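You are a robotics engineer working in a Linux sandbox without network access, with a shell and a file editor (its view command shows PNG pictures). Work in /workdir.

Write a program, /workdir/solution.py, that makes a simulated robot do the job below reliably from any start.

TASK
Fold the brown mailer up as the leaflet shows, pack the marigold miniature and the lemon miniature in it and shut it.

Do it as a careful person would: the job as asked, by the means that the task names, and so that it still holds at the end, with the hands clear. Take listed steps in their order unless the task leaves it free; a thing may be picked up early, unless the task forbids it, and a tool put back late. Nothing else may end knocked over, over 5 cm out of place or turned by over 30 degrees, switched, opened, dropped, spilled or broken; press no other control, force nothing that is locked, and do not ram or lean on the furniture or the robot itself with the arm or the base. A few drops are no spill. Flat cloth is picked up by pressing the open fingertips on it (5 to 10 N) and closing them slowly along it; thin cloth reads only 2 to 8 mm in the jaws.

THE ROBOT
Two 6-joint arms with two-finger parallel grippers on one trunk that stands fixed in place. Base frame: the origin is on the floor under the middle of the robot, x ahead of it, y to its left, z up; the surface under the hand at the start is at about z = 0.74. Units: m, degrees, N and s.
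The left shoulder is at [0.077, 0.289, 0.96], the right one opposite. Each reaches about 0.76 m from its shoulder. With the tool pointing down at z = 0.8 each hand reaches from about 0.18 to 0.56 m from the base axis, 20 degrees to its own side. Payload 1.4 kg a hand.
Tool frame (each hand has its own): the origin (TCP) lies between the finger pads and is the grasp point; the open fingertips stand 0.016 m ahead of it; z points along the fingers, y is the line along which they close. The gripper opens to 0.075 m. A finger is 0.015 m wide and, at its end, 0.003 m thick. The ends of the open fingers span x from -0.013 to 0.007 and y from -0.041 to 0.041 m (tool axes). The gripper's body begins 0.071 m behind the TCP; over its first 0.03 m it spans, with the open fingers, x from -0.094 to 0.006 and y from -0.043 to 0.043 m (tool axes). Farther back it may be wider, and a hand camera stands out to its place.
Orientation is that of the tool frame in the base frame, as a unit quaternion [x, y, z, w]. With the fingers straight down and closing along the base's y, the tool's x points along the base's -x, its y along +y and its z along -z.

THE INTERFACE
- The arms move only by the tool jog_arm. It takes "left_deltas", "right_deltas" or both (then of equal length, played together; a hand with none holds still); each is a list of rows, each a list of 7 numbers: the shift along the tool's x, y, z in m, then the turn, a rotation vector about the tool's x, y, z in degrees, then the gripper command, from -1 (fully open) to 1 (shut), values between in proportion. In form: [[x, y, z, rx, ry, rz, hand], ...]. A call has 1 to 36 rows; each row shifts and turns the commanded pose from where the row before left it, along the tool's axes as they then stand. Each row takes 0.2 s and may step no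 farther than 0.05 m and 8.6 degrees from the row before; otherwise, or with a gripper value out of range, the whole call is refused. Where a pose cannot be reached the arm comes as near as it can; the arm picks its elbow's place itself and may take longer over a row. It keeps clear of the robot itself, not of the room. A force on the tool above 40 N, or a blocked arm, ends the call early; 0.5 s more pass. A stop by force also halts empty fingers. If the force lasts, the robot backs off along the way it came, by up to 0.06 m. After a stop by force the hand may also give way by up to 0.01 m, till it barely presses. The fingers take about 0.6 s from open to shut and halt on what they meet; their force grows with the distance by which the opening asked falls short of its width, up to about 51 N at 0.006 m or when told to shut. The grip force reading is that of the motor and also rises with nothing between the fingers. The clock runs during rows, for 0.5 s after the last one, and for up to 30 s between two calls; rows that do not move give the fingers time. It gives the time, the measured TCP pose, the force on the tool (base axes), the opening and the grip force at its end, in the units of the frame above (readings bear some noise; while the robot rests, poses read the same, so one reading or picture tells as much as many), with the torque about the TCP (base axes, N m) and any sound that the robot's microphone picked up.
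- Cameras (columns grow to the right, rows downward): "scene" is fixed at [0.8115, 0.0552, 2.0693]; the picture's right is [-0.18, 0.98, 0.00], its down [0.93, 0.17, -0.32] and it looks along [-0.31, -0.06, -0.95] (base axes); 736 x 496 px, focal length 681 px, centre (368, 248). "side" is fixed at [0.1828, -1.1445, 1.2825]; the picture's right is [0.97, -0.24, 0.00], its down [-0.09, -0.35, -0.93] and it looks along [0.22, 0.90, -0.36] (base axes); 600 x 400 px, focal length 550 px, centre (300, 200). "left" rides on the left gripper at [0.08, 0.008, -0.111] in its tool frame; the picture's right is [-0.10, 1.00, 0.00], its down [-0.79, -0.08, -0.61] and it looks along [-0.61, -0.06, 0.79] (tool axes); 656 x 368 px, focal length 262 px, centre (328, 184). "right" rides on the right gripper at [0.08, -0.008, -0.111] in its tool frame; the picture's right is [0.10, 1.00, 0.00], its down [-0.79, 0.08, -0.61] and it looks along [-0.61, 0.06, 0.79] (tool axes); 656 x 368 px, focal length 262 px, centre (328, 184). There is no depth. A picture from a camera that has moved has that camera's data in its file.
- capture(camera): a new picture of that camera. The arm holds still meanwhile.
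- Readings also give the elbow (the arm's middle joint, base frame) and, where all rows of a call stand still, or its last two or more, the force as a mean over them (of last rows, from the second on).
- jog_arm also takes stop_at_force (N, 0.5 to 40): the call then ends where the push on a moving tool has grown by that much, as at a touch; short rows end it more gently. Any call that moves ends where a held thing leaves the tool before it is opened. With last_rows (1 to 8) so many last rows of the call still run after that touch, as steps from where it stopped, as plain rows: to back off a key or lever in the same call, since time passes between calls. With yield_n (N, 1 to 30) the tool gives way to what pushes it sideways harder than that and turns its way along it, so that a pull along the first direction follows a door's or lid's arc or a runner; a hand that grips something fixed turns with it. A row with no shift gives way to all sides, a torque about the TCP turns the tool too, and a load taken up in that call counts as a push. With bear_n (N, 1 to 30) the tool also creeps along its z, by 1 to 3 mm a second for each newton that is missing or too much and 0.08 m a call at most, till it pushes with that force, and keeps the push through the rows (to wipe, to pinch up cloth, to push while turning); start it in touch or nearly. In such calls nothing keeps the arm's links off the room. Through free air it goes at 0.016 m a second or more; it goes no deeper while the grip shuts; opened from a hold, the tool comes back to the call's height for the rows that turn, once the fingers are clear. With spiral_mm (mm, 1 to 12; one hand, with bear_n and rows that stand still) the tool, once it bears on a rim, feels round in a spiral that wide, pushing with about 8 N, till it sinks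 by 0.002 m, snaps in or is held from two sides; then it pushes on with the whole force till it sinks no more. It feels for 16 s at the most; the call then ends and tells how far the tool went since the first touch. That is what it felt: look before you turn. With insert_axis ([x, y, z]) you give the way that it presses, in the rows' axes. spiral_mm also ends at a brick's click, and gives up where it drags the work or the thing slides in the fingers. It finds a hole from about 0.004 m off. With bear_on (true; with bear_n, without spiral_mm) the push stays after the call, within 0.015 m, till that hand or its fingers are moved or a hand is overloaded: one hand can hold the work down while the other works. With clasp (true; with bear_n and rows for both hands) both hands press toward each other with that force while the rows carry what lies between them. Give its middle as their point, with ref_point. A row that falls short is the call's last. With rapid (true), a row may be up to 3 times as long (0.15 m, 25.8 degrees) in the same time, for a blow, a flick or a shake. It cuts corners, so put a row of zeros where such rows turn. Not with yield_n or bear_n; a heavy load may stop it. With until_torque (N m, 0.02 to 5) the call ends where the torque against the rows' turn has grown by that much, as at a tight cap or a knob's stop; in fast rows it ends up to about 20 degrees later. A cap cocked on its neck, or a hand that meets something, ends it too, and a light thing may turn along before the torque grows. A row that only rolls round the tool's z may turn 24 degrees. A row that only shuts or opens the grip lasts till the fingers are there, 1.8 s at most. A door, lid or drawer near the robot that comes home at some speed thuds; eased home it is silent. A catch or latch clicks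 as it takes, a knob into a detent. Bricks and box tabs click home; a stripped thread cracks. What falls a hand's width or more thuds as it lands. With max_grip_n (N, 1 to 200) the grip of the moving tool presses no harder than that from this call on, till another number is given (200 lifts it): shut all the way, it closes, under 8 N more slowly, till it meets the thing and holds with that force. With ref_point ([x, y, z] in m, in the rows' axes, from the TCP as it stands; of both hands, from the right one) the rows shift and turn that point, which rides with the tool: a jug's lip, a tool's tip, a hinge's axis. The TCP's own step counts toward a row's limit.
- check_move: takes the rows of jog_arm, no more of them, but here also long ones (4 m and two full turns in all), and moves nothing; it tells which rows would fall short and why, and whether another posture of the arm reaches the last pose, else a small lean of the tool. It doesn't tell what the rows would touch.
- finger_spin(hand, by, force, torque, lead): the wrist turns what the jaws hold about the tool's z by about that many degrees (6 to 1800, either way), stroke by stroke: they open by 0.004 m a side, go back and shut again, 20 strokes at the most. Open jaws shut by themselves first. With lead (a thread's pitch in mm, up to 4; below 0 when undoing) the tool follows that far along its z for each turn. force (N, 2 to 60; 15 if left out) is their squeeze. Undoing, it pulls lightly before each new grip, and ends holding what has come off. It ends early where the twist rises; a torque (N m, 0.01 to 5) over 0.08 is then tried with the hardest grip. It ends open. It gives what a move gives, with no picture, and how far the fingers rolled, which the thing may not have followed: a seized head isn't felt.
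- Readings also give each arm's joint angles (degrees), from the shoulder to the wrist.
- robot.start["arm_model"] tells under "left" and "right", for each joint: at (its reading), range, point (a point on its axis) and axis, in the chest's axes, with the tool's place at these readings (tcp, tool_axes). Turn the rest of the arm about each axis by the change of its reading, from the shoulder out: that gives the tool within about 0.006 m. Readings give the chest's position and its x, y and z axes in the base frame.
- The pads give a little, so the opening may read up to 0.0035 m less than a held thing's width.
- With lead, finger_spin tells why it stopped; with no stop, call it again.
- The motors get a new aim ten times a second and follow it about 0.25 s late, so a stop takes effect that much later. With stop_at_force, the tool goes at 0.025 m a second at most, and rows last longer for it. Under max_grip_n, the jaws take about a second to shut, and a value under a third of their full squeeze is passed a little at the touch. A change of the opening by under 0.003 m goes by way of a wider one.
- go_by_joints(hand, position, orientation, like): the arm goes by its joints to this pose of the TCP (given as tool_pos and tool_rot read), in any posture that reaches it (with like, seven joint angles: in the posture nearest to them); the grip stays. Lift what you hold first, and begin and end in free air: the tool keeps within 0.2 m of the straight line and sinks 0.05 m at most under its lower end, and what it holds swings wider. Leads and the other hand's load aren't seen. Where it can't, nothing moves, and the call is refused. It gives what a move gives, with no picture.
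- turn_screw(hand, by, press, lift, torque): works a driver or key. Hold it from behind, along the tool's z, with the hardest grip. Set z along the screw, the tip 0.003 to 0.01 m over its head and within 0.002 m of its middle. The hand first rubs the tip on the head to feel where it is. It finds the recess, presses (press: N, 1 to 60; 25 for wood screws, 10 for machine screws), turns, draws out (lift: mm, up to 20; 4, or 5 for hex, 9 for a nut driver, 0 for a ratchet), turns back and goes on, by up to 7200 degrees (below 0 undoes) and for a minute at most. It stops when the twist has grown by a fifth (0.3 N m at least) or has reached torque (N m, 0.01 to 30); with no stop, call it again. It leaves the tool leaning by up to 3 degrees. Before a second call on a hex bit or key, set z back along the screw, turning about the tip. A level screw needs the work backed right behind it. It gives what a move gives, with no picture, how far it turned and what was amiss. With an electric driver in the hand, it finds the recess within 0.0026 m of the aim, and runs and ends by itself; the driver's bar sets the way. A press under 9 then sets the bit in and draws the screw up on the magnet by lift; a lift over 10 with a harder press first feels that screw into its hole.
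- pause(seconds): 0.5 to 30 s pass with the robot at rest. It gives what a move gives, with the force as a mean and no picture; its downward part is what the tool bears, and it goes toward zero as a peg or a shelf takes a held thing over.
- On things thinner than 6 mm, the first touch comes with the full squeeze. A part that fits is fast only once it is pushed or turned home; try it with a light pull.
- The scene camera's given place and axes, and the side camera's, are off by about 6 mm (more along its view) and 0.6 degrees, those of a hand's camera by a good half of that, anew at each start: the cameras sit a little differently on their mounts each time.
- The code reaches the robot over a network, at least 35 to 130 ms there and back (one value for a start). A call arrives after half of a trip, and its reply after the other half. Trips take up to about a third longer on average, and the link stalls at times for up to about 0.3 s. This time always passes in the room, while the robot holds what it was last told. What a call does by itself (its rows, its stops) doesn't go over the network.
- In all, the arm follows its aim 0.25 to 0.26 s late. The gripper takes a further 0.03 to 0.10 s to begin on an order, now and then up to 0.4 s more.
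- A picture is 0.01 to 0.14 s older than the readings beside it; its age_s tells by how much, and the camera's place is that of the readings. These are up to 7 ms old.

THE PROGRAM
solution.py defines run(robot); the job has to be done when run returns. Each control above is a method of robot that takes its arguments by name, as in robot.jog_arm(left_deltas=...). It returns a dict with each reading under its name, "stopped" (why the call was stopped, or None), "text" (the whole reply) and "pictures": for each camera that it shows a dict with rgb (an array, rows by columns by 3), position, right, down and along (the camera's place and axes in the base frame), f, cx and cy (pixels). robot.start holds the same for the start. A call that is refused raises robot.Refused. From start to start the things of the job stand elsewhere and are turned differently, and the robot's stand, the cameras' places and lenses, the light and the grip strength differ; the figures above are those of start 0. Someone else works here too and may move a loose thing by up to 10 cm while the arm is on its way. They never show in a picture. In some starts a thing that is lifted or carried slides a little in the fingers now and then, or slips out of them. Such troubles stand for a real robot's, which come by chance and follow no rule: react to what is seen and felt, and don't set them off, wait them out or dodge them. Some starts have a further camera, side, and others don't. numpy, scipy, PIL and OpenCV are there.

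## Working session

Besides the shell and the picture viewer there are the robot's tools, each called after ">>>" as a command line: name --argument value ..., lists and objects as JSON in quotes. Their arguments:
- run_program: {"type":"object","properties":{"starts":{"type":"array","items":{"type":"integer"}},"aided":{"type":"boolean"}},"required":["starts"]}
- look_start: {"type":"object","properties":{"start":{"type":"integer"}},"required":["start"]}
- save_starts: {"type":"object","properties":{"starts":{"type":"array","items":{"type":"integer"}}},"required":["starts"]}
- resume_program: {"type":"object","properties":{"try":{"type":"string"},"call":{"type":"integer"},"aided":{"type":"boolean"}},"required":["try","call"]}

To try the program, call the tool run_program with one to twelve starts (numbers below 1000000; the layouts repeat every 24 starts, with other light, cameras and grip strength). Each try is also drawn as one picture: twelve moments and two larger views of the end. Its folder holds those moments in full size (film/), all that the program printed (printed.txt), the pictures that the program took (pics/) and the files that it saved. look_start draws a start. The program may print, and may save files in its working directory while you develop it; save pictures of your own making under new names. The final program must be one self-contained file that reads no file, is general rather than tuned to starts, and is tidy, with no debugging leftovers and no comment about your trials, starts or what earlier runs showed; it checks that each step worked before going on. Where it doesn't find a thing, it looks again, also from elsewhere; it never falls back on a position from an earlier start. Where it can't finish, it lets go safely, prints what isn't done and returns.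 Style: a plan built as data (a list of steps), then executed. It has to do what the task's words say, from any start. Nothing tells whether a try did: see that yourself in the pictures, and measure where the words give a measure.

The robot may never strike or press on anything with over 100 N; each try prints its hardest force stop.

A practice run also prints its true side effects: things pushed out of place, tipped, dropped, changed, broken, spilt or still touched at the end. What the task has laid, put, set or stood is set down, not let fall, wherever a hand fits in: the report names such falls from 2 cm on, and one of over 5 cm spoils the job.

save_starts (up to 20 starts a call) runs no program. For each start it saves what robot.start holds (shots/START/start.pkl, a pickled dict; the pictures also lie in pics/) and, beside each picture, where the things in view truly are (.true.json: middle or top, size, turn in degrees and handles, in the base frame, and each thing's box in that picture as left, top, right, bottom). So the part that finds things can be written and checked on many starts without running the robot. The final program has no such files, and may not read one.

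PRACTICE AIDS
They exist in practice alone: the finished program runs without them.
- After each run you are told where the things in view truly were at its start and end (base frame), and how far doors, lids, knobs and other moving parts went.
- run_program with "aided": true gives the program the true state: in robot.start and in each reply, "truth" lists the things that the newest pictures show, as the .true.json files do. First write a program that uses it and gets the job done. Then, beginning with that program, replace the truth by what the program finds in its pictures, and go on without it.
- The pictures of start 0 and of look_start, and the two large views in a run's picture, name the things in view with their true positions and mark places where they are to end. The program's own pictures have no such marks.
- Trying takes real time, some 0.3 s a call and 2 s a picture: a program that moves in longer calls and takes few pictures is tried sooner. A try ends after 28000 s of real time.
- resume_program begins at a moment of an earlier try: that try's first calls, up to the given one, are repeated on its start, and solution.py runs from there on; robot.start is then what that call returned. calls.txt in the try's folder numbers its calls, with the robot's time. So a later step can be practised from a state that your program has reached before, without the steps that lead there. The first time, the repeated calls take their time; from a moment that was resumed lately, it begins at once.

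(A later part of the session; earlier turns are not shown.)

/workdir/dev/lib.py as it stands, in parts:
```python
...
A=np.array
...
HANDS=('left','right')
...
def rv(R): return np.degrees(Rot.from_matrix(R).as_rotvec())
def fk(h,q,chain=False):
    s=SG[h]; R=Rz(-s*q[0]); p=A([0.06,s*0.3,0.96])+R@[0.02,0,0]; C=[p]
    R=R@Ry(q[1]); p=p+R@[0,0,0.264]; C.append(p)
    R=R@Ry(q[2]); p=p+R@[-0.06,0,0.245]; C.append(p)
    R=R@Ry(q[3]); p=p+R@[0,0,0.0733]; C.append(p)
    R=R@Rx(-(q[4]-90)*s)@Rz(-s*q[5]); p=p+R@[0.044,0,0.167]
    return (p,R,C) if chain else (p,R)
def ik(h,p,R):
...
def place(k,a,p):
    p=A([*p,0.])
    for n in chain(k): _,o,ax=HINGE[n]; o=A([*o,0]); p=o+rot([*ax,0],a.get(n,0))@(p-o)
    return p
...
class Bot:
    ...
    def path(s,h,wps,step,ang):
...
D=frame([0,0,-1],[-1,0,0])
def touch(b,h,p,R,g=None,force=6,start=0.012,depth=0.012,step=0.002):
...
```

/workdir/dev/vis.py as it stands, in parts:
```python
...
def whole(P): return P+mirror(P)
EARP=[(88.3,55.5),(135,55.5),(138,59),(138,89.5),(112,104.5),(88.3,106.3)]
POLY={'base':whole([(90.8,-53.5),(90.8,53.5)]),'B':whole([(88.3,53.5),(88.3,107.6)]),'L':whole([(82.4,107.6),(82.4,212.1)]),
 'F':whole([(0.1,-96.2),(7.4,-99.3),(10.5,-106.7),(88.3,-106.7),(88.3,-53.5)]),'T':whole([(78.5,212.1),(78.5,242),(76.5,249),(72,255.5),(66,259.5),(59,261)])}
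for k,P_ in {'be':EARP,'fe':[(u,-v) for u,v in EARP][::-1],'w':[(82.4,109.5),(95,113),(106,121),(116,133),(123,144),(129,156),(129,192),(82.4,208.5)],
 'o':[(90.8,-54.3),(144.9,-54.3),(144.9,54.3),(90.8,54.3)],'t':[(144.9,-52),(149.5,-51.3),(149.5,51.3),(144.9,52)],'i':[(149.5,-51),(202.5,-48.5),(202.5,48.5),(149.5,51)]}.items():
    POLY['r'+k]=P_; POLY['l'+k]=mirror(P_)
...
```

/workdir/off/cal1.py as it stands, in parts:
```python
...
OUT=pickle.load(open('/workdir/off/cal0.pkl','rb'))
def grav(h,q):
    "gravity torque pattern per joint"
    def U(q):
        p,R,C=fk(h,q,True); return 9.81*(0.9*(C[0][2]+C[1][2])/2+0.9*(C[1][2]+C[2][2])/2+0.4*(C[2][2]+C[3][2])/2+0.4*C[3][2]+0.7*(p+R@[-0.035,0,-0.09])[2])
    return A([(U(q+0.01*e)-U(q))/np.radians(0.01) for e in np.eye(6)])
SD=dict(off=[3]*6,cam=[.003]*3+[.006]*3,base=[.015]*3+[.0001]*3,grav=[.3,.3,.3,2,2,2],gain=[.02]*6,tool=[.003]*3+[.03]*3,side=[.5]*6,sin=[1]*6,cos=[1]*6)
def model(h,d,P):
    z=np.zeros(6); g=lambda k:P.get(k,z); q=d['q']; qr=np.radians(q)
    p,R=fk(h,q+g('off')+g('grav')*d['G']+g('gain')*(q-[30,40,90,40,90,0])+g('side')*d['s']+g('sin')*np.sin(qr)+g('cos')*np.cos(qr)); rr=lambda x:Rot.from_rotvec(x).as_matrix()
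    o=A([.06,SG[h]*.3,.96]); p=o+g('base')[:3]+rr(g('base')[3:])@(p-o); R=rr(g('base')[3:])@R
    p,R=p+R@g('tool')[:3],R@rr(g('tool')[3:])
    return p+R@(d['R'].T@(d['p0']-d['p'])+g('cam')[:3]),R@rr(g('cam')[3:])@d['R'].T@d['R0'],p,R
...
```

```bash
cd /workdir; python - <<'E'
s=open('dev/vis.py').read()
s=s.replace("'i':[(149.5,-51),(202.5,-48.5),(202.5,48.5),(149.5,51)]","'i':[(149.5,-51.5),(202,-48.5),(202,-41),(203.6,-39),(203.6,-18),(202,-16),(202,16),(203.6,18),(203.6,39),(202,41),(202,48.5),(149.5,51.5)]")
s=s.replace("(112,104.5),(88.3,106.3)]","(112,104.5),(88.3,105.8)]").replace("(82.4,109.5),(95,113),(106,121),(116,133),(123,144),(129,156),(129,192),(82.4,208.5)","(82.4,108.5),(95,112.5),(106,121),(116,133),(123,144),(128.5,156),(128.5,192),(82.4,208.5)")
open('dev/vis.py','w').write(s)
E
python off/cal0.py >/dev/null; cat > off/cal3.py <<'E'
import sys; sys.argv=sys.argv[:1]; exec(open('/workdir/off/cal1.py').read().split('for keys in')[0])
for (run,h),Ds in OUT.items():
    for i,d in enumerate(Ds): d['q']=ik(h,d['p'],d['R'])[0]; d['G']=grav(h,d['q']); d['s']=np.sign(d['q']-Ds[i-1]['q']) if i else np.zeros(6); d['W']=np.linalg.cholesky(np.linalg.inv(d['C']+np.diag([.002**2]*3+[.0005**2]*3))).T
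KS=list(OUT); own=['off','cam','base']
for sh in(['grav'],['grav','side'],['grav','side','gain']):
    sd=np.concatenate([SD[k] for k in own*len(KS)+sh]); n=18
    def un(x,i): y=x*sd; return dict(zip(own+sh,np.r_[y[i*n:i*n+n],y[n*len(KS):]].reshape(-1,6)))
    def r1(x,i):
        h=KS[i][1]; o=[]
        for d in OUT[KS[i]]: p,R=model(h,d,un(x,i))[:2]; o.append(d['W']@np.r_[Rot.from_matrix(d['Rc'].T@R).as_rotvec(),p-d['pc']])
        return np.concatenate(o)/1.5
    x=np.zeros(len(sd))
    for it in range(4):
        H=np.eye(len(x)); g=x.copy()
        for i in range(len(KS)):
            r=r1(x,i); idx=np.r_[i*n:i*n+n,n*len(KS):len(x)]; J=A([(r1(x+1e-4*np.eye(len(x))[j],i)-r)/1e-4 for j in idx]).T; wt=1/np.sqrt(1+r**2) if it else 1+0*r
            H[np.ix_(idx,idx)]+=(J.T*wt)@J; g[idx]+=(J.T*wt)@r
        x-=np.linalg.solve(H,g)
    print({k:un(x,0)[k].round(3) for k in sh},(np.sqrt(np.diag(np.linalg.inv(H)))*sd)[n*len(KS):].round(2))
    for i,(run,h) in enumerate(KS):
        P=un(x,i); E=[]
        for d in OUT[run,h]:
            pc,Rc,p,R=model(h,d,P); tip=p+R@[0,0,.016]; E.append(np.r_[1000*(d['pc']+d['Rc']@Rc.T@(tip-pc)-tip),rv(d['Rc']@Rc.T)])
        print(run,h[0],np.sqrt((A(E)**2).mean(0)).round(1),P['off'].round(1),(P['cam'][:3]*1000).round(1),(P['base'][:3]*1000).round(1))
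print(A([d['G'] for d in OUT[KS[0]]]).mean(0))
E
python off/cal3.py | sed 's/  */ /g'
```

```text
{'grav': array([ 0. , -0.007, -0.106, -0.562, -0.888, -1.022])} [0.3 0.02 0.05 0.07 0.14 0.8 ]
_start1 l [0.8 1.1 1.5 0.3 0.3 0.2] [-0.7 -0.2 0. -2.5 -0.4 -2.2] [-2.7 -2. 3. ] [-11.7 -4.7 0.5]
_start1 r [0.7 1.2 1.2 0.2 0.3 0.2] [ 0. -0.4 0.5 0. 0.6 -4.3] [-8.3 2.5 3.8] [ 5.5 3.5 -0.7]
start19 l [1.2 1.1 1.4 0.3 0.4 0.4] [-0.9 0.1 0. 3.5 -3.1 2.4] [-1.6 -1.8 2. ] [15.7 6. -2.5]
start19 r [1.4 1.6 1. 0.4 0.4 0.4] [-0. -0.2 0.3 0.4 0.4 1.5] [-7.9 0.6 7.8] [ 7.6 0.2 -2. ]
start28 l [1.2 1. 1.4 0.2 0.2 0.2] [ 0.8 -0. -0.1 4.8 2. -2.3] [ 5.1 -3.5 -6.4] [23.1 1.6 -3.4]
start28 r [0.8 0.8 0.8 0.3 0.2 0.2] [-0.2 -0.2 0.3 -2.3 1.2 1.4] [-2.3 -1.6 0.2] [-7.9 2.1 3.3]
_start4 l [1.2 1. 1.4 0.2 0.2 0.2] [ 0.7 0.1 0. 4.7 2. -2.8] [ 0.4 -1.4 -0.5] [22.7 -0.8 -2.8]
_start4 r [0.9 0.9 0.9 0.2 0.2 0.2] [-0.3 -0.1 0.4 -2.4 1.1 1.1] [-0.7 0.6 -0.7] [-8.1 3.2 4.2]
{'grav': array([ 0. , -0.006, -0.108, -0.449, -0.424, 0.104]), 'side': array([-0.099, -0.068, -0.038, -0.117, -0.162, -0.148])} [0.3 0.02 0.05 0.07 0.15 0.8 0.01 0.01 0.02 0.02 0.02 0.02]
_start1 l [0.9 1. 1.3 0.3 0.3 0.1] [-0.8 0. -0.1 -2.4 -0.6 -2.2] [-3. -2.1 3.1] [-12.1 -4.6 0.9]
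_start1 r [0.7 0.9 1.2 0.2 0.2 0.1] [-0. -0.1 0.2 0.1 0.6 -4.3] [-8.2 2.7 3.4] [ 4.7 3.5 -0.6]
start19 l [0.9 0.9 1.4 0.3 0.3 0.3] [-0.9 0.1 -0.2 3.7 -3. 2.4] [-1.6 -1.7 1.4] [15.1 6. -4.1]
start19 r [1.2 1.4 0.8 0.3 0.3 0.3] [ 0. 0.1 -0.1 0.6 0.4 1.5] [-7.8 0.5 7.3] [ 7.1 -0.1 -2.2]
start28 l [0.9 0.8 1.3 0.2 0.2 0.2] [ 0.8 0.2 -0.3 4.8 2. -2.4] [ 5.2 -3.5 -6.4] [22.4 1.6 -2.8]
start28 r [0.8 0.4 0.9 0.2 0.2 0.2] [-0.3 0.2 -0.1 -2.1 1.2 1.3] [-1.9 -1.4 -1. ] [-8.9 2.3 3. ]
_start4 l [0.9 0.8 1.3 0.2 0.2 0.2] [ 0.7 0.3 -0.3 4.8 2.1 -2.9] [ 0.6 -1.3 -0.7] [21.8 -0.6 -3.3]
_start4 r [0.8 0.6 0.9 0.2 0.2 0.2] [-0.3 0.3 -0.1 -2.3 1.1 1. ] [-0.2 0.7 -1.9] [-9. 3.3 3.8]
{'grav': array([ 0. , -0.037, -0.029, -0.168, -1.728, -0.088]), 'side': array([-0.097, -0.059, -0.023, -0.101, -0.16 , -0.148]), 'gain': array([ 0. , -0.008, -0.008, -0.01 , 0.011, 0. ])} [0.3 0.05 0.09 0.23 0.69 0.96 0.01 0.01 0.02 0.02 0.02 0.02 0. 0. 0. 0. 0.01 0. ]
_start1 l [1. 1. 1.2 0.3 0.3 0.1] [-0.8 -0.6 0.5 -2.3 -0.5 -2.2] [-3. -2.1 2.7] [-11.2 -5.2 -0.6]
_start1 r [0.7 0.8 1.1 0.2 0.2 0.1] [-0. -0.9 1. 0.2 0.6 -4.3] [-8.2 2.8 2.6] [ 5.9 4.4 -2.7]
start19 l [0.8 0.9 1.4 0.3 0.3 0.3] [-0.9 -0.6 0.5 3.8 -3. 2.4] [-1.5 -1.7 0.8] [16. 5.3 -5.5]
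start19 r [1.2 1.4 0.9 0.3 0.3 0.3] [ 0. -0.6 0.6 0.7 0.5 1.5] [-7.8 0.5 6.6] [ 8.1 0.6 -4.2]
start28 l [1. 0.8 1.3 0.2 0.2 0.2] [ 0.8 -0.4 0.4 4.9 2. -2.4] [ 5.3 -3.5 -7. ] [23.2 1. -4.6]
start28 r [0.7 0.4 0.9 0.2 0.2 0.2] [-0.3 -0.5 0.6 -2. 1.2 1.3] [-1.8 -1.4 -1.8] [-7.9 3.1 1.1]
_start4 l [0.9 0.8 1.3 0.2 0.2 0.2] [ 0.7 -0.3 0.3 4.9 2.1 -2.9] [ 0.7 -1.3 -1.2] [22.7 -1.2 -5.1]
_start4 r [0.8 0.6 0.9 0.2 0.2 0.2] [-0.3 -0.4 0.6 -2.2 1.2 1. ] [-0.2 0.7 -2.6] [-8. 4.2 1.9]
[-0. -9.3758 -4.519 -0.2096 -0.0424 -0.0014]
```

```bash
cd /workdir
python - <<'E'
import sys,pickle; sys.path.insert(0,'dev')
from lib import *
for s in range(24):
    S=pickle.load(open(f'shots/{s}/start.pkl','rb')); o=''
    for h in HANDS:
        q=A(S[h+'_joint angles'])[[0,1,3,4,5,6]]; p,R=fk(h,q); o+=f" {(1000*(p-S[h+'_tool_pos'])).round(1)} {A(S[h+'_tool_pos']).round(2)} {rv(D.T@Rot.from_quat(S[h+'_tool_rot']).as_matrix()).round()}"
    if s%3==0: print(s,S['chest position'],o,S['pictures']['scene']['position'])
print(S.keys())
E
```

```text
0 [0.0, -0.0001, 0.9601]  [0.2 0.4 0. ] [0.32 0.11 0.95] [ 0. -1.  0.] [-0.1  0.4  0.2] [ 0.26 -0.1   1.02] [-1. -0. -1.] [0.8115 0.0552 2.0693]
3 [-0.0001, 0.0001, 0.9601]  [-0.2  0.3 -0.3] [0.3  0.15 0.98] [ 1. -0.  1.] [-0.1 -0.1  0.1] [ 0.33 -0.51  0.95] [ 1. -0.  1.] [ 0.0795 -0.0221  2.1447]
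6 [0.0, 0.0001, 0.9601]  [0.  0.4 0.2] [0.36 0.17 0.95] [ 0. -0.  0.] [ 0.2  0.3 -0.3] [ 0.33 -0.52  0.95] [ 1. -0.  0.] [ 0.1193 -0.2047  1.8319]
9 [-0.0001, 0.0002, 0.96]  [-0.2  0.1 -0.2] [0.33 0.31 0.95] [-0. -0.  0.] [0.2 0.3 0.2] [ 0.38 -0.44  0.95] [0. 0. 0.] [ 0.1474 -0.1253  1.8079]
12 [-0.0001, -0.0001, 0.9599]  [-0.1  0.2 -0.1] [0.31 0.12 0.99] [ 0. -0.  1.] [ 0.3 -0.  -0.1] [ 0.25 -0.47  0.98] [ 0. -0.  1.] [ 0.3214 -0.2976  1.7835]
15 [0.0002, 0.0, 0.96]  [-0.1  0.1 -0. ] [0.26 0.59 0.95] [-0.  0. -0.] [-0.1 -0.   0.1] [ 0.3  -0.4   0.95] [0. 1. 0.] [0.2595 0.1447 1.8673]
18 [-0.0, 0.0001, 0.9599]  [-0.3  0.  -0.1] [0.23 0.49 1.  ] [-0.  0. -0.] [ 0.1  0.1 -0.1] [ 0.29 -0.43  0.95] [0. 0. 1.] [ 0.1842 -0.2011  1.8028]
21 [0.0001, 0.0002, 0.96]  [-0.   0.1  0.2] [0.24 0.49 0.99] [-1.  0. -0.] [ 0.1  0.1 -0.2] [ 0.33 -0.08  0.95] [-0. -0. -1.] [0.3464 0.0541 1.8033]
dict_keys(['stopped', 'text', 'time', 'left_tool_pos', 'left_tool_rot', 'left_ft_force', 'left_wrist_torque', 'left_opening', 'left_grasp_force', 'left_joint angles', 'left_elbow', 'right_tool_pos', 'right_tool_rot', 'right_ft_force', 'right_wrist_torque', 'right_opening', 'right_grasp_force', 'right_joint angles', 'right_elbow', 'chest position', 'chest axes', 'pictures', 'arm_model'])
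```

```bash
mkdir -p /workdir/src; cd /workdir; cat > src/1_arm.py <<'E'
"""Fold the brown mailer, pack the two miniatures in it and shut it.

Places on the mailer are in millimetres in its own frame: u runs along it, v toward the lid and z up
from the table. For the left hand u is mirrored, so one set of moves serves both sides.
"""
from collections import namedtuple

import cv2
import numpy as np
from scipy.ndimage import map_coordinates
from scipy.optimize import least_squares
from scipy.spatial.transform import Rotation

TABLE = 0.74


class Trouble(Exception):
    """A move did not go as meant."""


# ---------------------------------------------------------------- geometry

def vec(*numbers):
    return np.array(numbers, float)


def unit(v):
    return np.asarray(v, float) / np.linalg.norm(v)


def cos_sin(degrees):
    return np.cos(np.radians(degrees)), np.sin(np.radians(degrees))


def wrap(degrees):
    return (degrees + 180) % 360 - 180


def turn_by(rotvec):
    """The matrix of a rotation vector in degrees."""
    return cv2.Rodrigues(np.radians(np.asarray(rotvec, float)))[0]


def turn_of(matrix):
    """The rotation vector, in degrees, of a matrix."""
    return np.degrees(Rotation.from_matrix(matrix).as_rotvec())


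def yawed(degrees):
    return turn_by([0, 0, degrees])


def attitude(lean_u, lean_v, heading):
    """Tool axes: fingers down, camera toward the heading, and then the wrist leant toward +u and +v."""
    return turn_by([-lean_v, lean_u, 0]) @ yawed(heading) @ np.diag([1.0, -1, -1])


# ---------------------------------------------------------------- the arms

LIMITS = np.array([[-148, 173], [-88, 118], [2, 175], [-88, 88], [2, 178], [-118, 118]], float)
STIFFNESS = vec(300, 450, 250, 13, 15, 15)           # N m per radian
FRICTION = vec(0.08, 0.2, 0.12, 0.58, 0.62, 0.65)    # degrees that a joint trails its command
PLAY = vec(0.1, 0.07, 0.04, 0.12, 0.16, 0.15)        # degrees that it trails its own reading
SAG = vec(0, 0, 0.11, 0.45, 0.42, 0)                 # degrees per N m that it gives unseen
LINKS = np.array([[0.02, 0, 0], [0, 0, 0.264], [-0.06, 0, 0.245], [0, 0, 0.0733], [0, 0, 0], [0.044, 0, 0.167]])
TIP = vec(0, 0, 0.016)

Arm = namedtuple("Arm", "position axes joints joint_axes")


def forward(sign, q):
    """The arm's pose at the joint angles q; sign is 1 for the left arm and -1 for the right."""
    local = np.array([[0, 0, -sign], [0, 1, 0], [0, 1, 0], [0, 1, 0], [-sign, 0, 0], [0, 0, -sign]], float)
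    position, axes, joints, joint_axes = vec(0.06, sign * 0.3, 0.96), np.eye(3), [], []
    for axis, angle, link in zip(local, q - vec(0, 0, 0, 0, 90, 0), LINKS):
        joints.append(position)
        joint_axes.append(axes @ axis)
        axes = axes @ turn_by(axis * angle)
        position = position + axes @ link
    return Arm(position, axes, np.array(joints), np.array(joint_axes))


def inverse(sign, position, axes):
    """Joint angles for a tool pose, and the margin to the nearest limit (below 0: out of reach)."""
    wrist = position - axes @ LINKS[5] - vec(0.06, sign * 0.3, 0.96)
    azimuth = np.degrees(np.arctan2(wrist[1], wrist[0]))
    local = yawed(-azimuth) @ axes
    sway = np.degrees(np.arcsin(-local[1, 2]))
    pitch = np.degrees(np.arctan2(local[0, 2], local[2, 2])) % 360
    rest = (turn_by([0, pitch, 0]) @ turn_by([sway, 0, 0])).T @ local
    roll = np.degrees(np.arctan2(rest[1, 0], rest[0, 0]))
    c, s = cos_sin(pitch)
    out, up = np.hypot(wrist[0], wrist[1]) - 0.02 - 0.0733 * s, wrist[2] - 0.0733 * c
    upper, fore, span = 0.264, np.hypot(0.06, 0.245), np.hypot(out, up)
    bend = np.arccos(np.clip((span ** 2 - upper ** 2 - fore ** 2) / (2 * upper * fore), -1, 1))
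    shoulder = np.degrees(np.arctan2(out, up) - np.arctan2(fore * np.sin(bend), upper + fore * np.cos(bend)))
    elbow = np.degrees(bend + np.arctan2(0.06, 0.245))
    q = vec(-sign * azimuth, shoulder, elbow, pitch - shoulder - elbow, 90 - sign * sway, -sign * roll)
    return q, min((q - LIMITS[:, 0]).min(), (LIMITS[:, 1] - q).min(), (upper + fore - span) * 1000 - 8)


def torques(arm, point, force):
    return (np.cross(point - arm.joints, force) * arm.joint_axes).sum(1)


def sag(sign, q):
    """How far the arm's weight bends each joint beyond its reading."""
    arm = forward(sign, q)
    masses = ((0.9, arm.joints[2:4].mean(0), 3), (0.8, arm.joints[3] / 4 + arm.joints[4] * 3 / 4, 4),
              (0.7, arm.position + arm.axes @ vec(-0.035, 0, -0.09), 6))
    return SAG * sum(torques(arm, point, vec(0, 0, -9.81 * mass)) * (np.arange(6) < n) for mass, point, n in masses)


# A fingertip place in the mailer's frame. lean: see attitude; gap: the opening; jaw: 1 or -1 puts the
# inner or outer fingertip there instead of their middle; push: the force to exert there, in N.
At = namedtuple("At", "u v z lean gap jaw push", defaults=(0, 0, None))
Pose = namedtuple("Pose", "position axes gap")

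FAST, BRISK, SLOW, CREEP = 0.035, 0.02, 0.008, 0.005    # metres in a row


class Link:
    """The robot and its latest readings."""

    def __init__(self, robot):
        self.robot, self.readings, self.heard = robot, dict(robot.start), ""

    def call(self, control, **arguments):
        try:
            reply = getattr(self.robot, control)(**arguments)
        except self.robot.Refused as refusal:
            raise Trouble(str(refusal))
        self.readings.update(reply)
        self.heard += reply["text"]
        return reply

    def wait(self, seconds):
        self.call("pause", seconds=seconds)

    def play(self, paths, **options):
        """Lead each hand through its list of poses, one pose a row, all hands together."""
        length = max(map(len, paths.values()))
        for hand, poses in paths.items():
            if min(hand.joints_for(pose)[1] for pose in poses) < 0:
                raise Trouble(f"the {hand.name} hand cannot reach that far")
            poses += poses[-1:] * (length - len(poses))
        for first in range(0, length, 36):
            rows = {hand.name + "_deltas": [hand.row_to(pose) for pose in poses[first:first + 36]]
                    for hand, poses in paths.items()}
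            reply = self.call("jog_arm", **rows, **options)
            if reply["stopped"] or "out of reach" in reply["text"]:
                for hand in paths:
                    hand.start_afresh()
                raise Trouble(reply["stopped"] or "a pose was out of reach")


class Hand:
    """One arm, moved by where its fingers truly are rather than by where they are read."""

    def __init__(self, link, name, mailer):
        self.link, self.name, self.mailer = link, name, mailer
        self.sign = 1 if name == "left" else -1
        self.offsets, self.shift, self.mount = np.zeros(6), np.zeros(3), np.zeros(6)    # from calibration
        self.gap = 75
        self.start_afresh()

    def start_afresh(self):
        self.drag = np.zeros(6)    # -1 to 1: the way that each joint last moved
        self.trim = np.zeros(3)
        self.sent = self.reading
        self.wanted = self.pose

    @property
    def reading(self):
        readings = self.link.readings
        return vec(*readings[self.name + "_tool_pos"]), Rotation.from_quat(readings[self.name + "_tool_rot"]).as_matrix()

    @property
    def joints(self):
        """The joint angles, corrected for all but the calibration."""
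        q = inverse(self.sign, *self.reading)[0]
        return q + sag(self.sign, q) - PLAY * self.drag

    @property
    def arm(self):
        arm = forward(self.sign, self.joints + self.offsets)
        return arm._replace(position=arm.position + self.shift, joints=arm.joints + self.shift)

    @property
    def pose(self):
        return Pose(*self.arm[:2], self.gap)

    @property
    def opening(self):
        return 1000 * self.link.readings[self.name + "_opening"]

    @property
    def force(self):
        return vec(*self.link.readings[self.name + "_ft_force"])

    @property
    def tip(self):
        """The fingertips' place in the mailer's frame."""
        pose = self.pose
        return 1000 * self.mailer.axes.T @ (pose.position + pose.axes @ TIP - self.mailer.centre) * vec(-self.sign, 1, 1)

    def joints_for(self, pose):
        q, margin = inverse(self.sign, pose.position + self.trim - self.shift, pose.axes)
        q = q - self.offsets
        return q, min(margin + 5, (q - LIMITS[:, 0]).min(), (LIMITS[:, 1] - q).min()) if margin > -5 else margin

    def row_to(self, pose):
        """The row that brings the fingers to a pose, leading them by what friction and weight hold back."""
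        q = self.joints_for(pose)[0]
        self.drag = np.clip(self.drag + 1.5 * (q - self.joints_for(self.wanted)[0]) / FRICTION, -1, 1)
        position, axes = forward(self.sign, q - sag(self.sign, q) + (FRICTION + PLAY) * self.drag)[:2]
        before, before_axes = self.sent
        self.sent, self.wanted, self.gap = (position, axes), pose, pose.gap
        row = (*before_axes.T @ (position - before), *turn_of(before_axes.T @ axes), 1 - 2 * pose.gap / 75)
        return [float(number) for number in row]

    def pose_at(self, at):
        if isinstance(at, Pose):
            return at
        side, frame = -self.sign, self.mailer.axes
        lean_u, lean_v, heading = at.lean
        axes = frame @ attitude(side * lean_u, lean_v, heading if side > 0 else 180 - heading)
        tip = self.mailer.centre + frame @ vec(side * at.u, at.v, at.z) / 1000
        position = tip - axes @ (TIP + vec(0, side * at.jaw * at.gap / 2000, 0))
        if at.push is not None:
            q = inverse(self.sign, position - self.shift, axes)[0]
            load = torques(forward(self.sign, q), tip - self.shift, frame @ (vec(*at.push) * vec(side, 1, 1)))
            position, axes = forward(self.sign, q + np.degrees(load / STIFFNESS))[:2]
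            position = position + self.shift
        return Pose(position, axes, at.gap)

    def path(self, places, step, turn=6):
        poses, last = [], self.wanted
        for goal in map(self.pose_at, places):
            shift, swing = goal.position - last.position, turn_of(last.axes.T @ goal.axes)
            n = int(np.ceil(max(np.linalg.norm(shift) / step, np.linalg.norm(swing) / turn, 0.5)))
            poses += [Pose(last.position + shift * t, last.axes @ turn_by(swing * t), goal.gap)
                      for t in np.arange(1, n + 1) / n]
            last = goal
        return poses

    def go(self, *places, step=BRISK, turn=6, **options):
        self.link.play({self: self.path(places, step, turn)}, **options)

    def settle(self):
        """In free air: trim away what the fingertips still miss their place by."""
        wanted, pose = self.wanted, self.pose
        miss = wanted.position + wanted.axes @ TIP - pose.position - pose.axes @ TIP
        self.trim = self.trim + miss
        self.wanted = wanted._replace(position=wanted.position - miss)

    def feel(self, u, v, lean, height=0):
        """Lower the fingertips until they touch; gives the height asked for at the touch."""
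        self.go(At(u, v, height + 12, lean), step=0.012)
        self.settle()
        self.go(At(u, v, height + 6, lean), step=CREEP)
        free = self.force[2]
        for z in np.arange(height + 3, height - 9, -1.5):
            self.go(At(u, v, z, lean), step=CREEP)
            if self.force[2] > free + 2:
                return z
        raise Trouble("felt nothing under the fingers")

    def hold_down(self, u, v, lean, force=16):
        self.feel(u, v, lean, 1.5)
        self.held = At(*self.tip, lean)
        self.go(self.held._replace(push=(0, 0, -force)), step=CREEP)

    def ease_off(self):
        self.go(self.held, self.held._replace(z=self.held.z + 10), step=SLOW)

E
cat > src/2_mailer.py <<'E'

# ---------------------------------------------------------------- the mailer

def mirrored(outline):
    return [(-u, v) for u, v in reversed(outline)]


def symmetric(outline):
    return outline + mirrored(outline)


# parent: the panel that it hangs on; hinge: a point of the crease; axis: about which it folds up
Panel = namedtuple("Panel", "parent hinge axis outline")


def blank():
    ear = [(88.3, 55.5), (135, 55.5), (138, 59), (138, 89.5), (112, 104.5), (88.3, 105.8)]
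    wing = [(82.4, 108.5), (95, 112.5), (106, 121), (116, 133), (123, 144), (128.5, 156), (128.5, 192), (82.4, 208.5)]
    tabs = [(149.5, -51.5), (202, -48.5), (202, -41), (203.6, -39), (203.6, -18), (202, -16)]
    panels = {
        "base": Panel(None, (0, 0), (0, 0), symmetric([(90.8, -53.5), (90.8, 53.5)])),
        "front": Panel("base", (0, -53.5), (-1, 0),
                       symmetric([(0.1, -96.2), (7.4, -99.3), (10.5, -106.7), (88.3, -106.7), (88.3, -53.5)])),
        "back": Panel("base", (0, 53.5), (1, 0), symmetric([(88.3, 53.5), (88.3, 107.6)])),
        "lid": Panel("back", (0, 107.6), (1, 0), symmetric([(82.4, 107.6), (82.4, 212.1)])),
        "tuck": Panel("lid", (0, 212.1), (1, 0),
                      symmetric([(78.5, 212.1), (78.5, 242), (76.3, 249), (71.7, 255.2), (66, 259.2), (59, 261)])),
    }
    for side, sign in (("right", 1), ("left", -1)):
        for name, parent, u, outline in (
                ("front ear", "front", 88.3, [(u, -v) for u, v in reversed(ear)]),
                ("back ear", "back", 88.3, ear),
                ("wing", "lid", 82.4, wing),
                ("outer", "base", 90.8, [(90.8, -54.3), (144.9, -54.3), (144.9, 54.3), (90.8, 54.3)]),
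                ("top", side + " outer", 144.9, [(144.9, -52), (149.5, -51.5), (149.5, 51.5), (144.9, 52)]),
                ("inner", side + " top", 149.5, tabs + [(u, -v) for u, v in reversed(tabs)])):
            panels[f"{side} {name}"] = Panel(parent, (sign * u, 0), (0, -sign), outline if sign > 0 else mirrored(outline))
    return panels


def rim_of(outline, spacing=5):
    """Points along an outline, each with the outline's direction there."""
    corners, points = np.array(outline, float), []
    for a, b in zip(corners, np.roll(corners, -1, 0)):
        n = max(1, round(np.linalg.norm(b - a) / spacing))
        points += [(*(a + (b - a) * (i + 0.5) / n), *unit(b - a)) for i in range(n)]
    return np.array(points)


PANELS = blank()
RIMS = {name: rim_of(panel.outline) for name, panel in PANELS.items()}


class Mailer(dict):
    """What is known of the mailer: x, y, yaw, the angle of each crease (0 is flat), and the tilt of
    the base about its back crease while the mailer lies on its back wall."""

    def __init__(self, known=()):
        super().__init__(dict.fromkeys(("x", "y", "yaw", "tilt", *PANELS), 0.0), **dict(known))

    @property
    def centre(self):
        return vec(self["x"], self["y"], TABLE)

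    @property
    def axes(self):
        return yawed(self["yaw"])

    def placings(self):
        """For each panel the matrix that takes its flat (u, v, 1) into the robot's frame."""
        placed = {None: (self.axes / 1000, self.centre + vec(0, 0, 0.00075))}
        for name, panel in PANELS.items():
            axes, origin = placed[panel.parent]
            hinge, fold = vec(*panel.hinge, 0), turn_by(vec(*panel.axis, 0) * self[name])
            if name == "base":
                hinge, fold = vec(0, 53.5, 0), turn_by([-self["tilt"], 0, 0])
            placed[name] = axes @ fold, origin + axes @ (hinge - fold @ hinge)
        return {name: np.column_stack([placed[name][0][:, :2], placed[name][1]]) for name in PANELS}


def placed(placing, points):
    return np.asarray(points) @ placing[:, :2].T + placing[:, 2]

E
```

```text
(no output)
```

```bash
cd /workdir; python - <<'E'
s=open('src/1_arm.py').read()
s=s.replace("[2, 175], [-88, 88]","[34, 175], [-88, 88]")
s=s.replace('''    """Joint angles for a tool pose, and the margin to the nearest limit (below 0: out of reach)."""''','''    """Joint angles for a tool pose; they lie beyond the limits where it is out of reach."""''')
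s=s.replace('''    q = vec(-sign * azimuth, shoulder, elbow, pitch - shoulder - elbow, 90 - sign * sway, -sign * roll)
    return q, min((q - LIMITS[:, 0]).min(), (LIMITS[:, 1] - q).min(), (upper + fore - span) * 1000 - 8)
''','''    return vec(-sign * azimuth, shoulder, elbow, pitch - shoulder - elbow, 90 - sign * sway, -sign * roll)
''')
s=s.replace('''        q, margin = inverse(self.sign, pose.position + self.trim - self.shift, pose.axes)
        q = q - self.offsets
        return q, min(margin + 5, (q - LIMITS[:, 0]).min(), (LIMITS[:, 1] - q).min()) if margin > -5 else margin
''','''        return inverse(self.sign, pose.position + self.trim - self.shift, pose.axes) - self.offsets

    def margin(self, place):
        """Degrees left to the nearest joint limit there; below 0 it is out of reach."""
        q = self.joints_for(self.pose_at(place))
        return min((q - LIMITS[:, 0]).min(), (LIMITS[:, 1] - q).min())
''')
s=s.replace("min(hand.joints_for(pose)[1] for pose in poses) < 0","min(map(hand.margin, poses)) < 0")
s=s.replace("self.joints_for(pose)[0]","self.joints_for(pose)").replace("self.joints_for(self.wanted)[0]","self.joints_for(self.wanted)").replace("*self.reading)[0]","*self.reading)").replace("position - self.shift, axes)[0]","position - self.shift, axes)")
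open('src/1_arm.py','w').write(s)
E
cat > src/3_see.py <<'E'

# ---------------------------------------------------------------- pictures

def block(xs, ys, zs):
    return np.array([(x, y, z) for x in xs for y in ys for z in zs], float) / 1000


FINGER = np.vstack([block((-7, 6), (0, 3), (16,)), block((-24, 6), (0, 8), (-10,)), block((-90, 6), (0, 22), (-71,))])
HAND_PARTS = (block((-94, 10), (-48, 48), (-68, -105)), block((-78, -10), (-34, 34), (-100, -200)))
CAMERA_PARTS = (block((72, 100), (-22, 22), (-105, -135)), block((-20, 80), (-10, 10), (-115, -130)))


class View:
    """A picture with its camera. Card tells from the grey table by warmth, the log of yellow over blue."""

    def __init__(self, picture):
        self.rgb = np.asarray(picture["rgb"])
        self.position = vec(*picture["position"])
        self.axes = Rotation.from_matrix(np.column_stack([picture[k] for k in ("right", "down", "along")])).as_matrix()
        self.focal, self.middle = picture["f"], vec(picture["cx"], picture["cy"]) - 0.5
        self.smooth = cv2.GaussianBlur(self.rgb.astype(np.float32), (0, 0), 0.8) + 6
        self.warmth = np.log(self.smooth[..., :2].mean(2) / self.smooth[..., 2])
        self.hidden = np.zeros(self.warmth.shape, np.uint8)

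    def depth(self, points):
        return (points - self.position) @ self.axes[:, 2]

    def pixels(self, points):
        local = (points - self.position) @ self.axes
        return local[..., :2] / np.maximum(local[..., 2:], 0.01) * self.focal + self.middle

    def on_plane(self, pixels, height):
        rays = np.concatenate([(pixels - self.middle) / self.focal, np.ones(pixels.shape[:-1] + (1,))], -1) @ self.axes.T
        return self.position + rays * (height - self.position[2]) / rays[..., 2:]

    @staticmethod
    def sample(image, pixels, outside=np.nan, order=1):
        return map_coordinates(image, [pixels[..., 1], pixels[..., 0]], order=order, cval=outside)

    def paint(self, image, points, value=1):
        if (self.depth(points) > 0.01).any():
            cv2.fillPoly(image, [np.round(self.pixels(points) * 8).astype(np.int32)], value, shift=3)

    def hide(self, solids, margin=7):
        """Take no notice of what these convex solids may cover."""
        mask = np.zeros_like(self.hidden)
        for corners in solids:
            if (self.depth(corners) > 0.01).any():
                cv2.fillConvexPoly(mask, cv2.convexHull(np.clip(self.pixels(corners), -5000, 5000).astype(np.int32)), 1)
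        self.hidden |= cv2.dilate(mask, np.ones((2 * margin + 1,) * 2, np.uint8))

    def silhouette(self, placings):
        """Per panel the flat rim points that lie on the mailer's silhouette, with its outward normals."""
        mask, found = np.zeros_like(self.hidden), {}
        for name, panel in PANELS.items():
            self.paint(mask, placed(placings[name], panel.outline))
        for name, rim in RIMS.items():
            points = placed(placings[name], rim[:, :2])
            pixels = self.pixels(points)
            along = self.pixels(placed(placings[name], rim[:, :2] + rim[:, 2:])) - pixels
            normals = along[:, ::-1] * [1, -1] / (np.linalg.norm(along, axis=1, keepdims=True) + 1e-9)
            normals[self.sample(mask, pixels + 3 * normals, 2, 0) == 1] *= -1
            inside, near, far = (self.sample(mask, pixels + t * normals, 2, 0) for t in (-3, 3, 5))
            keep = (inside == 1) & (near + far == 0) & (self.sample(self.hidden, pixels, 1, 0) == 0) & (self.depth(points) > 0.03)
            if keep.any():
                found[name] = rim[keep, :2], normals[keep]
        return found

    def steps(self, pixels, normals, reach):
        """How far along each normal the card ends, and whether such an end was seen."""
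        offsets = np.arange(-reach - 2, reach + 2.01, 0.5)
        line = pixels[:, None] + offsets[:, None] * normals[:, None]
        warmth, hidden = self.sample(self.warmth, line), self.sample(self.hidden, line, 1, 0)
        drop = np.nan_to_num(warmth[:, :-8] - warmth[:, 8:]) * (hidden[:, :-8] + hidden[:, 8:] == 0)
        offsets = offsets[4:-4]
        best = np.argmax(np.minimum(drop, 0.3) * (1 - 0.3 * (offsets / reach) ** 2) + 0.3 * drop, 1)
        peak = drop[np.arange(len(drop)), best]
        weights = np.maximum(drop - 0.6 * peak[:, None], 0) * (abs(offsets - offsets[best][:, None]) <= 2.5)
        return weights @ offsets / (weights.sum(1) + 1e-9), peak > 0.12


def solids_of(hand, own_view):
    """The arm as convex solids."""
    arm, half = hand.arm, hand.opening / 2000
    parts = [FINGER * vec(1, k, 1) + vec(0, k * half, 0) for k in (1, -1)] + list(HAND_PARTS[:1] if own_view else HAND_PARTS + CAMERA_PARTS)
    solids = [part @ arm.axes.T + arm.position for part in parts]
    if not own_view:
        ball = np.vstack([block((-30, 30), (-30, 30), (-30, 30)), np.eye(3) * 0.05, np.eye(3) * -0.05])
        solids += [np.vstack([a + ball, b + ball]) for a, b in zip(arm.joints[1:4], arm.joints[2:5])]
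    return solids


def robust_step(slopes, misses, seen, scale, values, spreads):
    """The change of the values that best closes the misses, and the information that these give."""
    prior, change = np.diag(1 / spreads ** 2), np.zeros(len(values))
    for _ in range(6):
        weighted = slopes.T * seen / (1 + ((misses - slopes @ change) / scale) ** 2)
        change = np.linalg.solve(weighted @ slopes + prior, weighted @ misses - prior @ values)
    return change, weighted @ slopes


def aim_camera(view, mailer, search, spreads):
    """Correct a view's camera till the mailer's outline fits. Gives the share of the outline that does,
    and the information on the camera's turn and place."""
    placings, position, axes = mailer.placings(), view.position, view.axes

    def move(values):
        view.axes, view.position = axes @ turn_by(values[:3]), position + values[3:]

    def outline():
        found = view.silhouette(placings)
        if sum(len(normals) for _, normals in found.values()) < 40:
            raise Trouble("too little of the mailer is in view")
        return (np.vstack([placed(placings[name], points) for name, (points, _) in found.items()]),
                np.vstack([normals for _, normals in found.values()]))

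    def contrast(values):
        move(values)
        pixels = view.pixels(points)
        drop = view.sample(view.warmth, pixels - 6 * normals) - view.sample(view.warmth, pixels + 6 * normals)
        return np.clip(np.nan_to_num(drop), -0.3, 0.3) @ (view.sample(view.hidden, pixels, 1, 0) == 0)

    points, normals = outline()
    swings = np.arange(-search, search + 0.1, 1.25)
    values = max((vec(a, b, c, 0, 0, 0) for a in swings for b in swings for c in swings[::3] / 2), key=contrast) if search else np.zeros(6)
    for reach in (14, 10, 7, 5, 4, 3, 3)[0 if search else 3:]:
        move(values)
        points, normals = outline()
        pixels, slopes = view.pixels(points), []
        misses, seen = view.steps(pixels, normals, reach)
        for nudge in np.diag(spreads / 100):
            move(values + nudge)
            slopes.append(((view.pixels(points) - pixels) * normals).sum(1) / nudge.sum())
        change, information = robust_step(np.array(slopes).T, misses, seen, reach / 4, values, spreads)
        values = values + change
    move(values)
    return np.mean(seen & (abs(misses) < 1.5)), information


def find_blank(view):
    """The flat blank's place in a view, by sliding and turning its shape over the table seen from above."""
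    cell, size = 0.004, 141
    xs, ys = np.arange(0.0, 0.95, cell), np.arange(-0.65, 0.65, cell)
    pixels = view.pixels(np.stack([*np.meshgrid(xs, ys, indexing="ij"), np.full((len(xs), len(ys)), TABLE)], -1))
    warmth = np.where(view.sample(view.hidden, pixels, 1, 0) == 0, view.sample(view.warmth, pixels), np.nan)
    table = np.nanpercentile(warmth[(xs > 0.36) & (xs < 0.62)][:, abs(ys) < 0.45], 25)
    cardness = np.nan_to_num(np.clip((warmth - table - 0.25) / 0.12, -1, 1)).astype(np.float32)
    found = []
    for yaw in range(-180, 180, 3):
        shape = np.zeros((size, size), np.uint8)
        for panel in PANELS.values():
            corners = np.array(panel.outline) @ yawed(yaw)[:2, :2].T / 1000 / cell + size // 2
            cv2.fillPoly(shape, [np.round(corners[:, ::-1] * 8).astype(np.int32)], 1, shift=3)
        band = 2.0 * shape - cv2.dilate(shape, np.ones((9, 9))) - 0.75 * cv2.erode(shape, np.ones((9, 9)))
        scores = cv2.matchTemplate(cardness, band.astype(np.float32), cv2.TM_CCORR) / abs(band).sum()
        i, j = np.unravel_index(scores.argmax(), scores.shape)
        found.append((scores.max(), xs[i + size // 2], ys[j + size // 2], yaw))
    return max(found)


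def fit_mailer(views, mailer, spreads, reaches=(9, 6, 4, 3, 3)):
    """Refine the named figures of the mailer on its outline. Gives the share of the outline that fits."""
    names, widths = list(spreads), vec(*spreads.values())
    prior = vec(*(mailer[name] for name in names))
    for reach in reaches:
        placings = mailer.placings()
        outlines = [(view, view.silhouette(placings)) for view in views]
        outlines = [(view, found, np.vstack([n for _, n in found.values()])) for view, found in outlines if found]
        if not outlines:
            return 0

        def project(placings):
            return [view.pixels(np.vstack([placed(placings[name], points) for name, (points, _) in found.items()]))
                    for view, found, _ in outlines]

        pixels = project(placings)
        normals = np.vstack([normals for _, _, normals in outlines])
        misses, seen = np.hstack([view.steps(x, n, reach) for (view, _, n), x in zip(outlines, pixels)])
        slopes = [((np.vstack(project(Mailer({**mailer, name: mailer[name] + width / 100}).placings())) - np.vstack(pixels))
                   * normals).sum(1) * 100 / width for name, width in spreads.items()]
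        values = vec(*(mailer[name] for name in names))
        change, _ = robust_step(np.array(slopes).T, misses, seen / 4, reach / 4, values - prior, widths)
        mailer.update(zip(names, values + change))
    return np.mean((seen > 0) & (abs(misses) < 1.5))


def camera_of(hand, joints, mounted, offsets, shift, mount):
    """Where a hand's camera truly is, given its nominal place and axes in the tool's frame."""
    arm = forward(hand.sign, joints + offsets)
    return arm.position + shift + arm.axes @ (mounted[0] + mount[:3]), arm.axes @ turn_by(mount[3:]) @ mounted[1]


def calibrate(hand, sightings):
    """Fit the arm's joint offsets, its shift and its camera's mount to where the camera was seen to be."""
    spreads = vec(1.5, 0.3, 0.3, 3.5, 2.5, 3, 0.02, 0.015, 0.005, 0.005, 0.003, 0.005, 0.35, 0.35, 0.35)

    def misses(values):
        result = [values]
        for joints, mounted, position, axes, weight in sightings:
            p, r = camera_of(hand, joints, mounted, *np.split(values * spreads, [6, 9]))
            result.append(weight @ np.concatenate([turn_of(axes.T @ r), p - position]))
        return np.concatenate(result)

    start = np.concatenate([hand.offsets, hand.shift, hand.mount]) / spreads
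    fit = least_squares(misses, start, loss="soft_l1", f_scale=2, max_nfev=12)
    hand.offsets, hand.shift, hand.mount = np.split(fit.x * spreads, [6, 9])

E
cat > build.py <<'E'
import glob
open('/workdir/dev/core.py','w').write(''.join(open(f).read() for f in sorted(glob.glob('/workdir/src/[0-9]*.py'))))
E
python build.py; cat > off/v1.py <<'E'
import sys,pickle,json,glob,time; sys.path.insert(0,'/workdir/dev')
from core import *
np.set_printoptions(precision=1,suppress=True)
class R: pass
for s in range(24):
    r=R(); r.start=pickle.load(open(f'/workdir/shots/{s}/start.pkl','rb')); link=Link(r); m=Mailer(); H=[Hand(link,n,m) for n in('left','right')]
    v=View(r.start['pictures']['scene']); [v.hide(solids_of(h,False)) for h in H]; t0=time.time(); sc,*p=find_blank(v); m.update(zip(('x','y','yaw'),p)); q=fit_mailer([v],m,dict(x=.02,y=.02,yaw=5))
    T=json.load(open(f'/workdir/shots/{s}/pics/000_scene.true.json')); T=T if isinstance(T,list) else T.get('things',T); t=[t for t in T if t['name']=='brown mailer'][0]
    print(s,'%.2f %.2f'%(sc,q),vec(1000*(m['x']-t['centre'][0]),1000*(m['y']-t['centre'][1]),wrap(m['yaw']-t['yaw'])),'%.1f'%(time.time()-t0),end=' |')
E
python off/v1.py
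```

```text
0 0.53 0.97 [10.8  5.1  0.2] 0.3 |1 0.64 1.00 [ 8.   5.  -0.5] 0.3 |2 0.59 1.00 [-8.9  2.7 -0. ] 0.3 |3 0.49 0.87 [  7.1 -21.9  -0.2] 0.3 |4 0.71 1.00 [9.2 3.5 0.2] 0.3 |5 0.44 0.92 [ 9.7 14.1  0.3] 0.3 |6 0.59 1.00 [-7.6  1.3 -0.4] 0.3 |7 0.58 0.92 [-13.   -7.3  -0.5] 0.3 |8 0.60 0.75 [3.9 7.2 0.2] 0.3 |9 0.60 0.91 [-1.1  8.   0.1] 0.3 |10 0.65 0.98 [-2.5 -4.4 -0.9] 0.3 |11 0.51 0.99 [-1.1 -2.4  0.7] 0.3 |12 0.55 1.00 [-9.9  6.4  0. ] 0.3 |13 0.44 1.00 [-13.2  -2.6  -0.2] 0.3 |14 0.46 0.99 [13.2 -7.4  0.4] 0.3 |15 0.61 0.99 [-8.   0.7 -0.2] 0.3 |16 0.26 0.85 [ 2.3  7.8 -0.4] 0.3 |17 0.77 0.95 [ 4.6 -5.8 -0.4] 0.3 |18 0.60 0.77 [3.6 6.4 0.2] 0.3 |19 0.65 0.99 [-6.8 14.7 -0.3] 0.3 |20 0.41 0.99 [ -6.5 -11.5  -0.4] 0.3 |21 0.62 0.96 [8.8 5.5 0.1] 0.3 |22 0.87 0.99 [12.9 -0.9  0.6] 0.3 |23 0.38 0.97 [-12.6   3.7   0.8] 0.3 |
```

```bash
cd /workdir; python - <<'E'
s=open('src/1_arm.py').read()
i=s.index("    def path(self"); j=s.index("    def go(self")
s=s[:i]+'''    def path(self, places, step, turn=6):
        """Poses along straight lines through the places; the tool turns the way that the joints allow."""
        poses, last = [], self.wanted
        for goal in map(self.pose_at, places):
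            q0, q1 = (inverse(self.sign, pose.position - self.shift, pose.axes) for pose in (last, goal))
            sweep = [forward(self.sign, q0 + (q1 - q0) * t).axes for t in np.linspace(0, 1, 7)]
            swing = 6 * max(np.linalg.norm(turn_of(a.T @ b)) for a, b in zip(sweep, sweep[1:]))
            shift = goal.position - last.position
            n = int(np.ceil(max(np.linalg.norm(shift) / step, swing / turn, 0.5)))
            poses += [Pose(last.position + shift * t, forward(self.sign, q0 + (q1 - q0) * t).axes, goal.gap)
                      for t in np.arange(1, n + 1) / n]
            last = goal
        return poses

'''+s[j:]
s=s.replace('''    def pose_at(self, at):
        if isinstance(at, Pose):
            return at
        side, frame = -self.sign, self.mailer.axes
''','''    def pose_at(self, at, mailer=None):
        if isinstance(at, Pose):
            return at
        mailer = mailer or self.mailer
        side, frame = -self.sign, mailer.axes
''').replace("tip = self.mailer.centre + frame","tip = mailer.centre + frame")
open('src/1_arm.py','w').write(s)
E
python build.py; cat > off/v2.py <<'E'
import sys,pickle,json,glob,time; sys.path.insert(0,'/workdir/dev')
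from core import *
np.set_printoptions(precision=1,suppress=True)
class R: pass
r=R(); r.start=pickle.load(open(f'/workdir/shots/0/start.pkl','rb')); link=Link(r); m=Mailer(dict(x=.42,y=0,yaw=-90)); h=Hand(link,'right',m); rng=np.random.default_rng(0)
sp=vec(1.5, 0.3, 0.3, 3.5, 2.5, 3, 0.02, 0.015, 0.005, 0.005, 0.003, 0.005, 0.35, 0.35, 0.35); al=unit([-.61,.06,.79]); rt=unit([.1,1,0]); rt=unit(rt-al*(rt@al)); MT=(vec(.08,-.008,-.111),np.c_[rt,np.cross(al,rt),al])
def jac(q):
    p0,r0=camera_of(h,q,MT,*np.split(np.zeros(15),[6,9])); J=[]
    for e in np.diag(sp/100): p,r=camera_of(h,q,MT,*np.split(e,[6,9])); J.append(np.r_[turn_of(r0.T@r)/.3,(p-p0)/.0012]*100)
    return np.array(J).T,p0,r0
def tipj(at):
    q=h.joints_for(h.pose_at(at)); f=lambda e:(lambda a:a.position+a.axes@TIP+e[6:9])(forward(-1,q+e[:6])); return np.array([(f(e)-f(0*e))*1e5 for e in np.diag(sp/100)]).T
W=[tipj(At(*x)) for x in[(122,84,12,(32,8,210)),(88,20,10,(40,-32,225)),(118,-82,12,(0,-40,210)),(60,-30,10,(32,0,210)),(42,-9,0,(12,-28,-90)),(210,0,0,(-10,0,-90)),(150,0,10,(45,0,-90)),(90,0,30,(0,-26,-90)),(20,-60,30,(8,-14,0)),(110,0,0,(45,0,-60))]]
BL=np.array([(x,y,.74) for x in np.arange(.34,.61,.04) for y in np.arange(-.2,.21,.04)]); C=[]
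while len(C)<900:
    at=At(int(rng.integers(0,18))*10,int(rng.integers(-8,4))*10,int(rng.integers(8,14))*10,(int(rng.integers(-2,6))*10,int(rng.integers(-5,2))*10,int(rng.integers(12,26))*15))
    if np.hypot(*at.lean[:2])>52 or h.margin(at)<12: continue
    q=h.joints_for(h.pose_at(at)); J,p,R_=jac(q); Q=(BL-p)@R_; x=Q[:,:2]/Q[:,2:]*262; vis=((abs(x[:,0])<320)&(abs(x[:,1])<180)&(Q[:,2]>0)&~((x[:,1]>60)&(abs(x[:,0])<150))&(Q[:,2]<.4)).mean()
    if vis>0.68 and p[2]>0.89 and p[0]>0.22 and p[1]<0.1: C.append((at,q,J))
S=[]; cost=lambda S:sum(np.trace(w@np.linalg.inv(np.eye(15)+sum(C[i][2].T@C[i][2] for i in S))@w.T) for w in W)/len(W)
for k in range(9): S.append(min((i for i in range(len(C)) if all(np.linalg.norm(C[i][1]-C[j][1])>35 for j in S)),key=lambda i:cost(S+[i]))); print(k,cost(S)**.5)
S.sort(key=lambda i:C[i][1][5]); [print(tuple(C[i][0][:4]),C[i][1].round()) for i in S]
E
python off/v2.py
```

```text
0 7.3820643865685875
1 4.197055730419343
2 2.31208031503071
3 1.8254294084788047
4 1.6134273559698693
5 1.4726315764029683
6 1.3633547451102794
7 1.2725276329580162
8 1.1978236538453608
(110, -40, 90, (10, 10, 375)) [ 30.  33.  92.  59.  76. -75.]
(150, -50, 130, (-20, 0, 375)) [ 40.  34.  88.  71. 105. -63.]
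(170, -30, 120, (-10, -50, 300)) [ 40.   6. 138.  -2. 127.  -3.]
(70, -70, 90, (50, -10, 270)) [ 16.  21. 131.  -2.  46.  28.]
(90, 0, 80, (0, -10, 270)) [29. 37. 87. 47. 95. 29.]
(150, -70, 90, (50, 10, 195)) [ -3.  37. 115.  45.  41.  65.]
(60, -50, 120, (30, -40, 225)) [ 29.   4. 149. -24.  84.  76.]
(0, -10, 100, (-20, -30, 240)) [ 50.  43.  76.  56. 126.  78.]
(70, 0, 130, (50, 10, 180)) [ 9. 39. 99. 45. 39. 98.]
```

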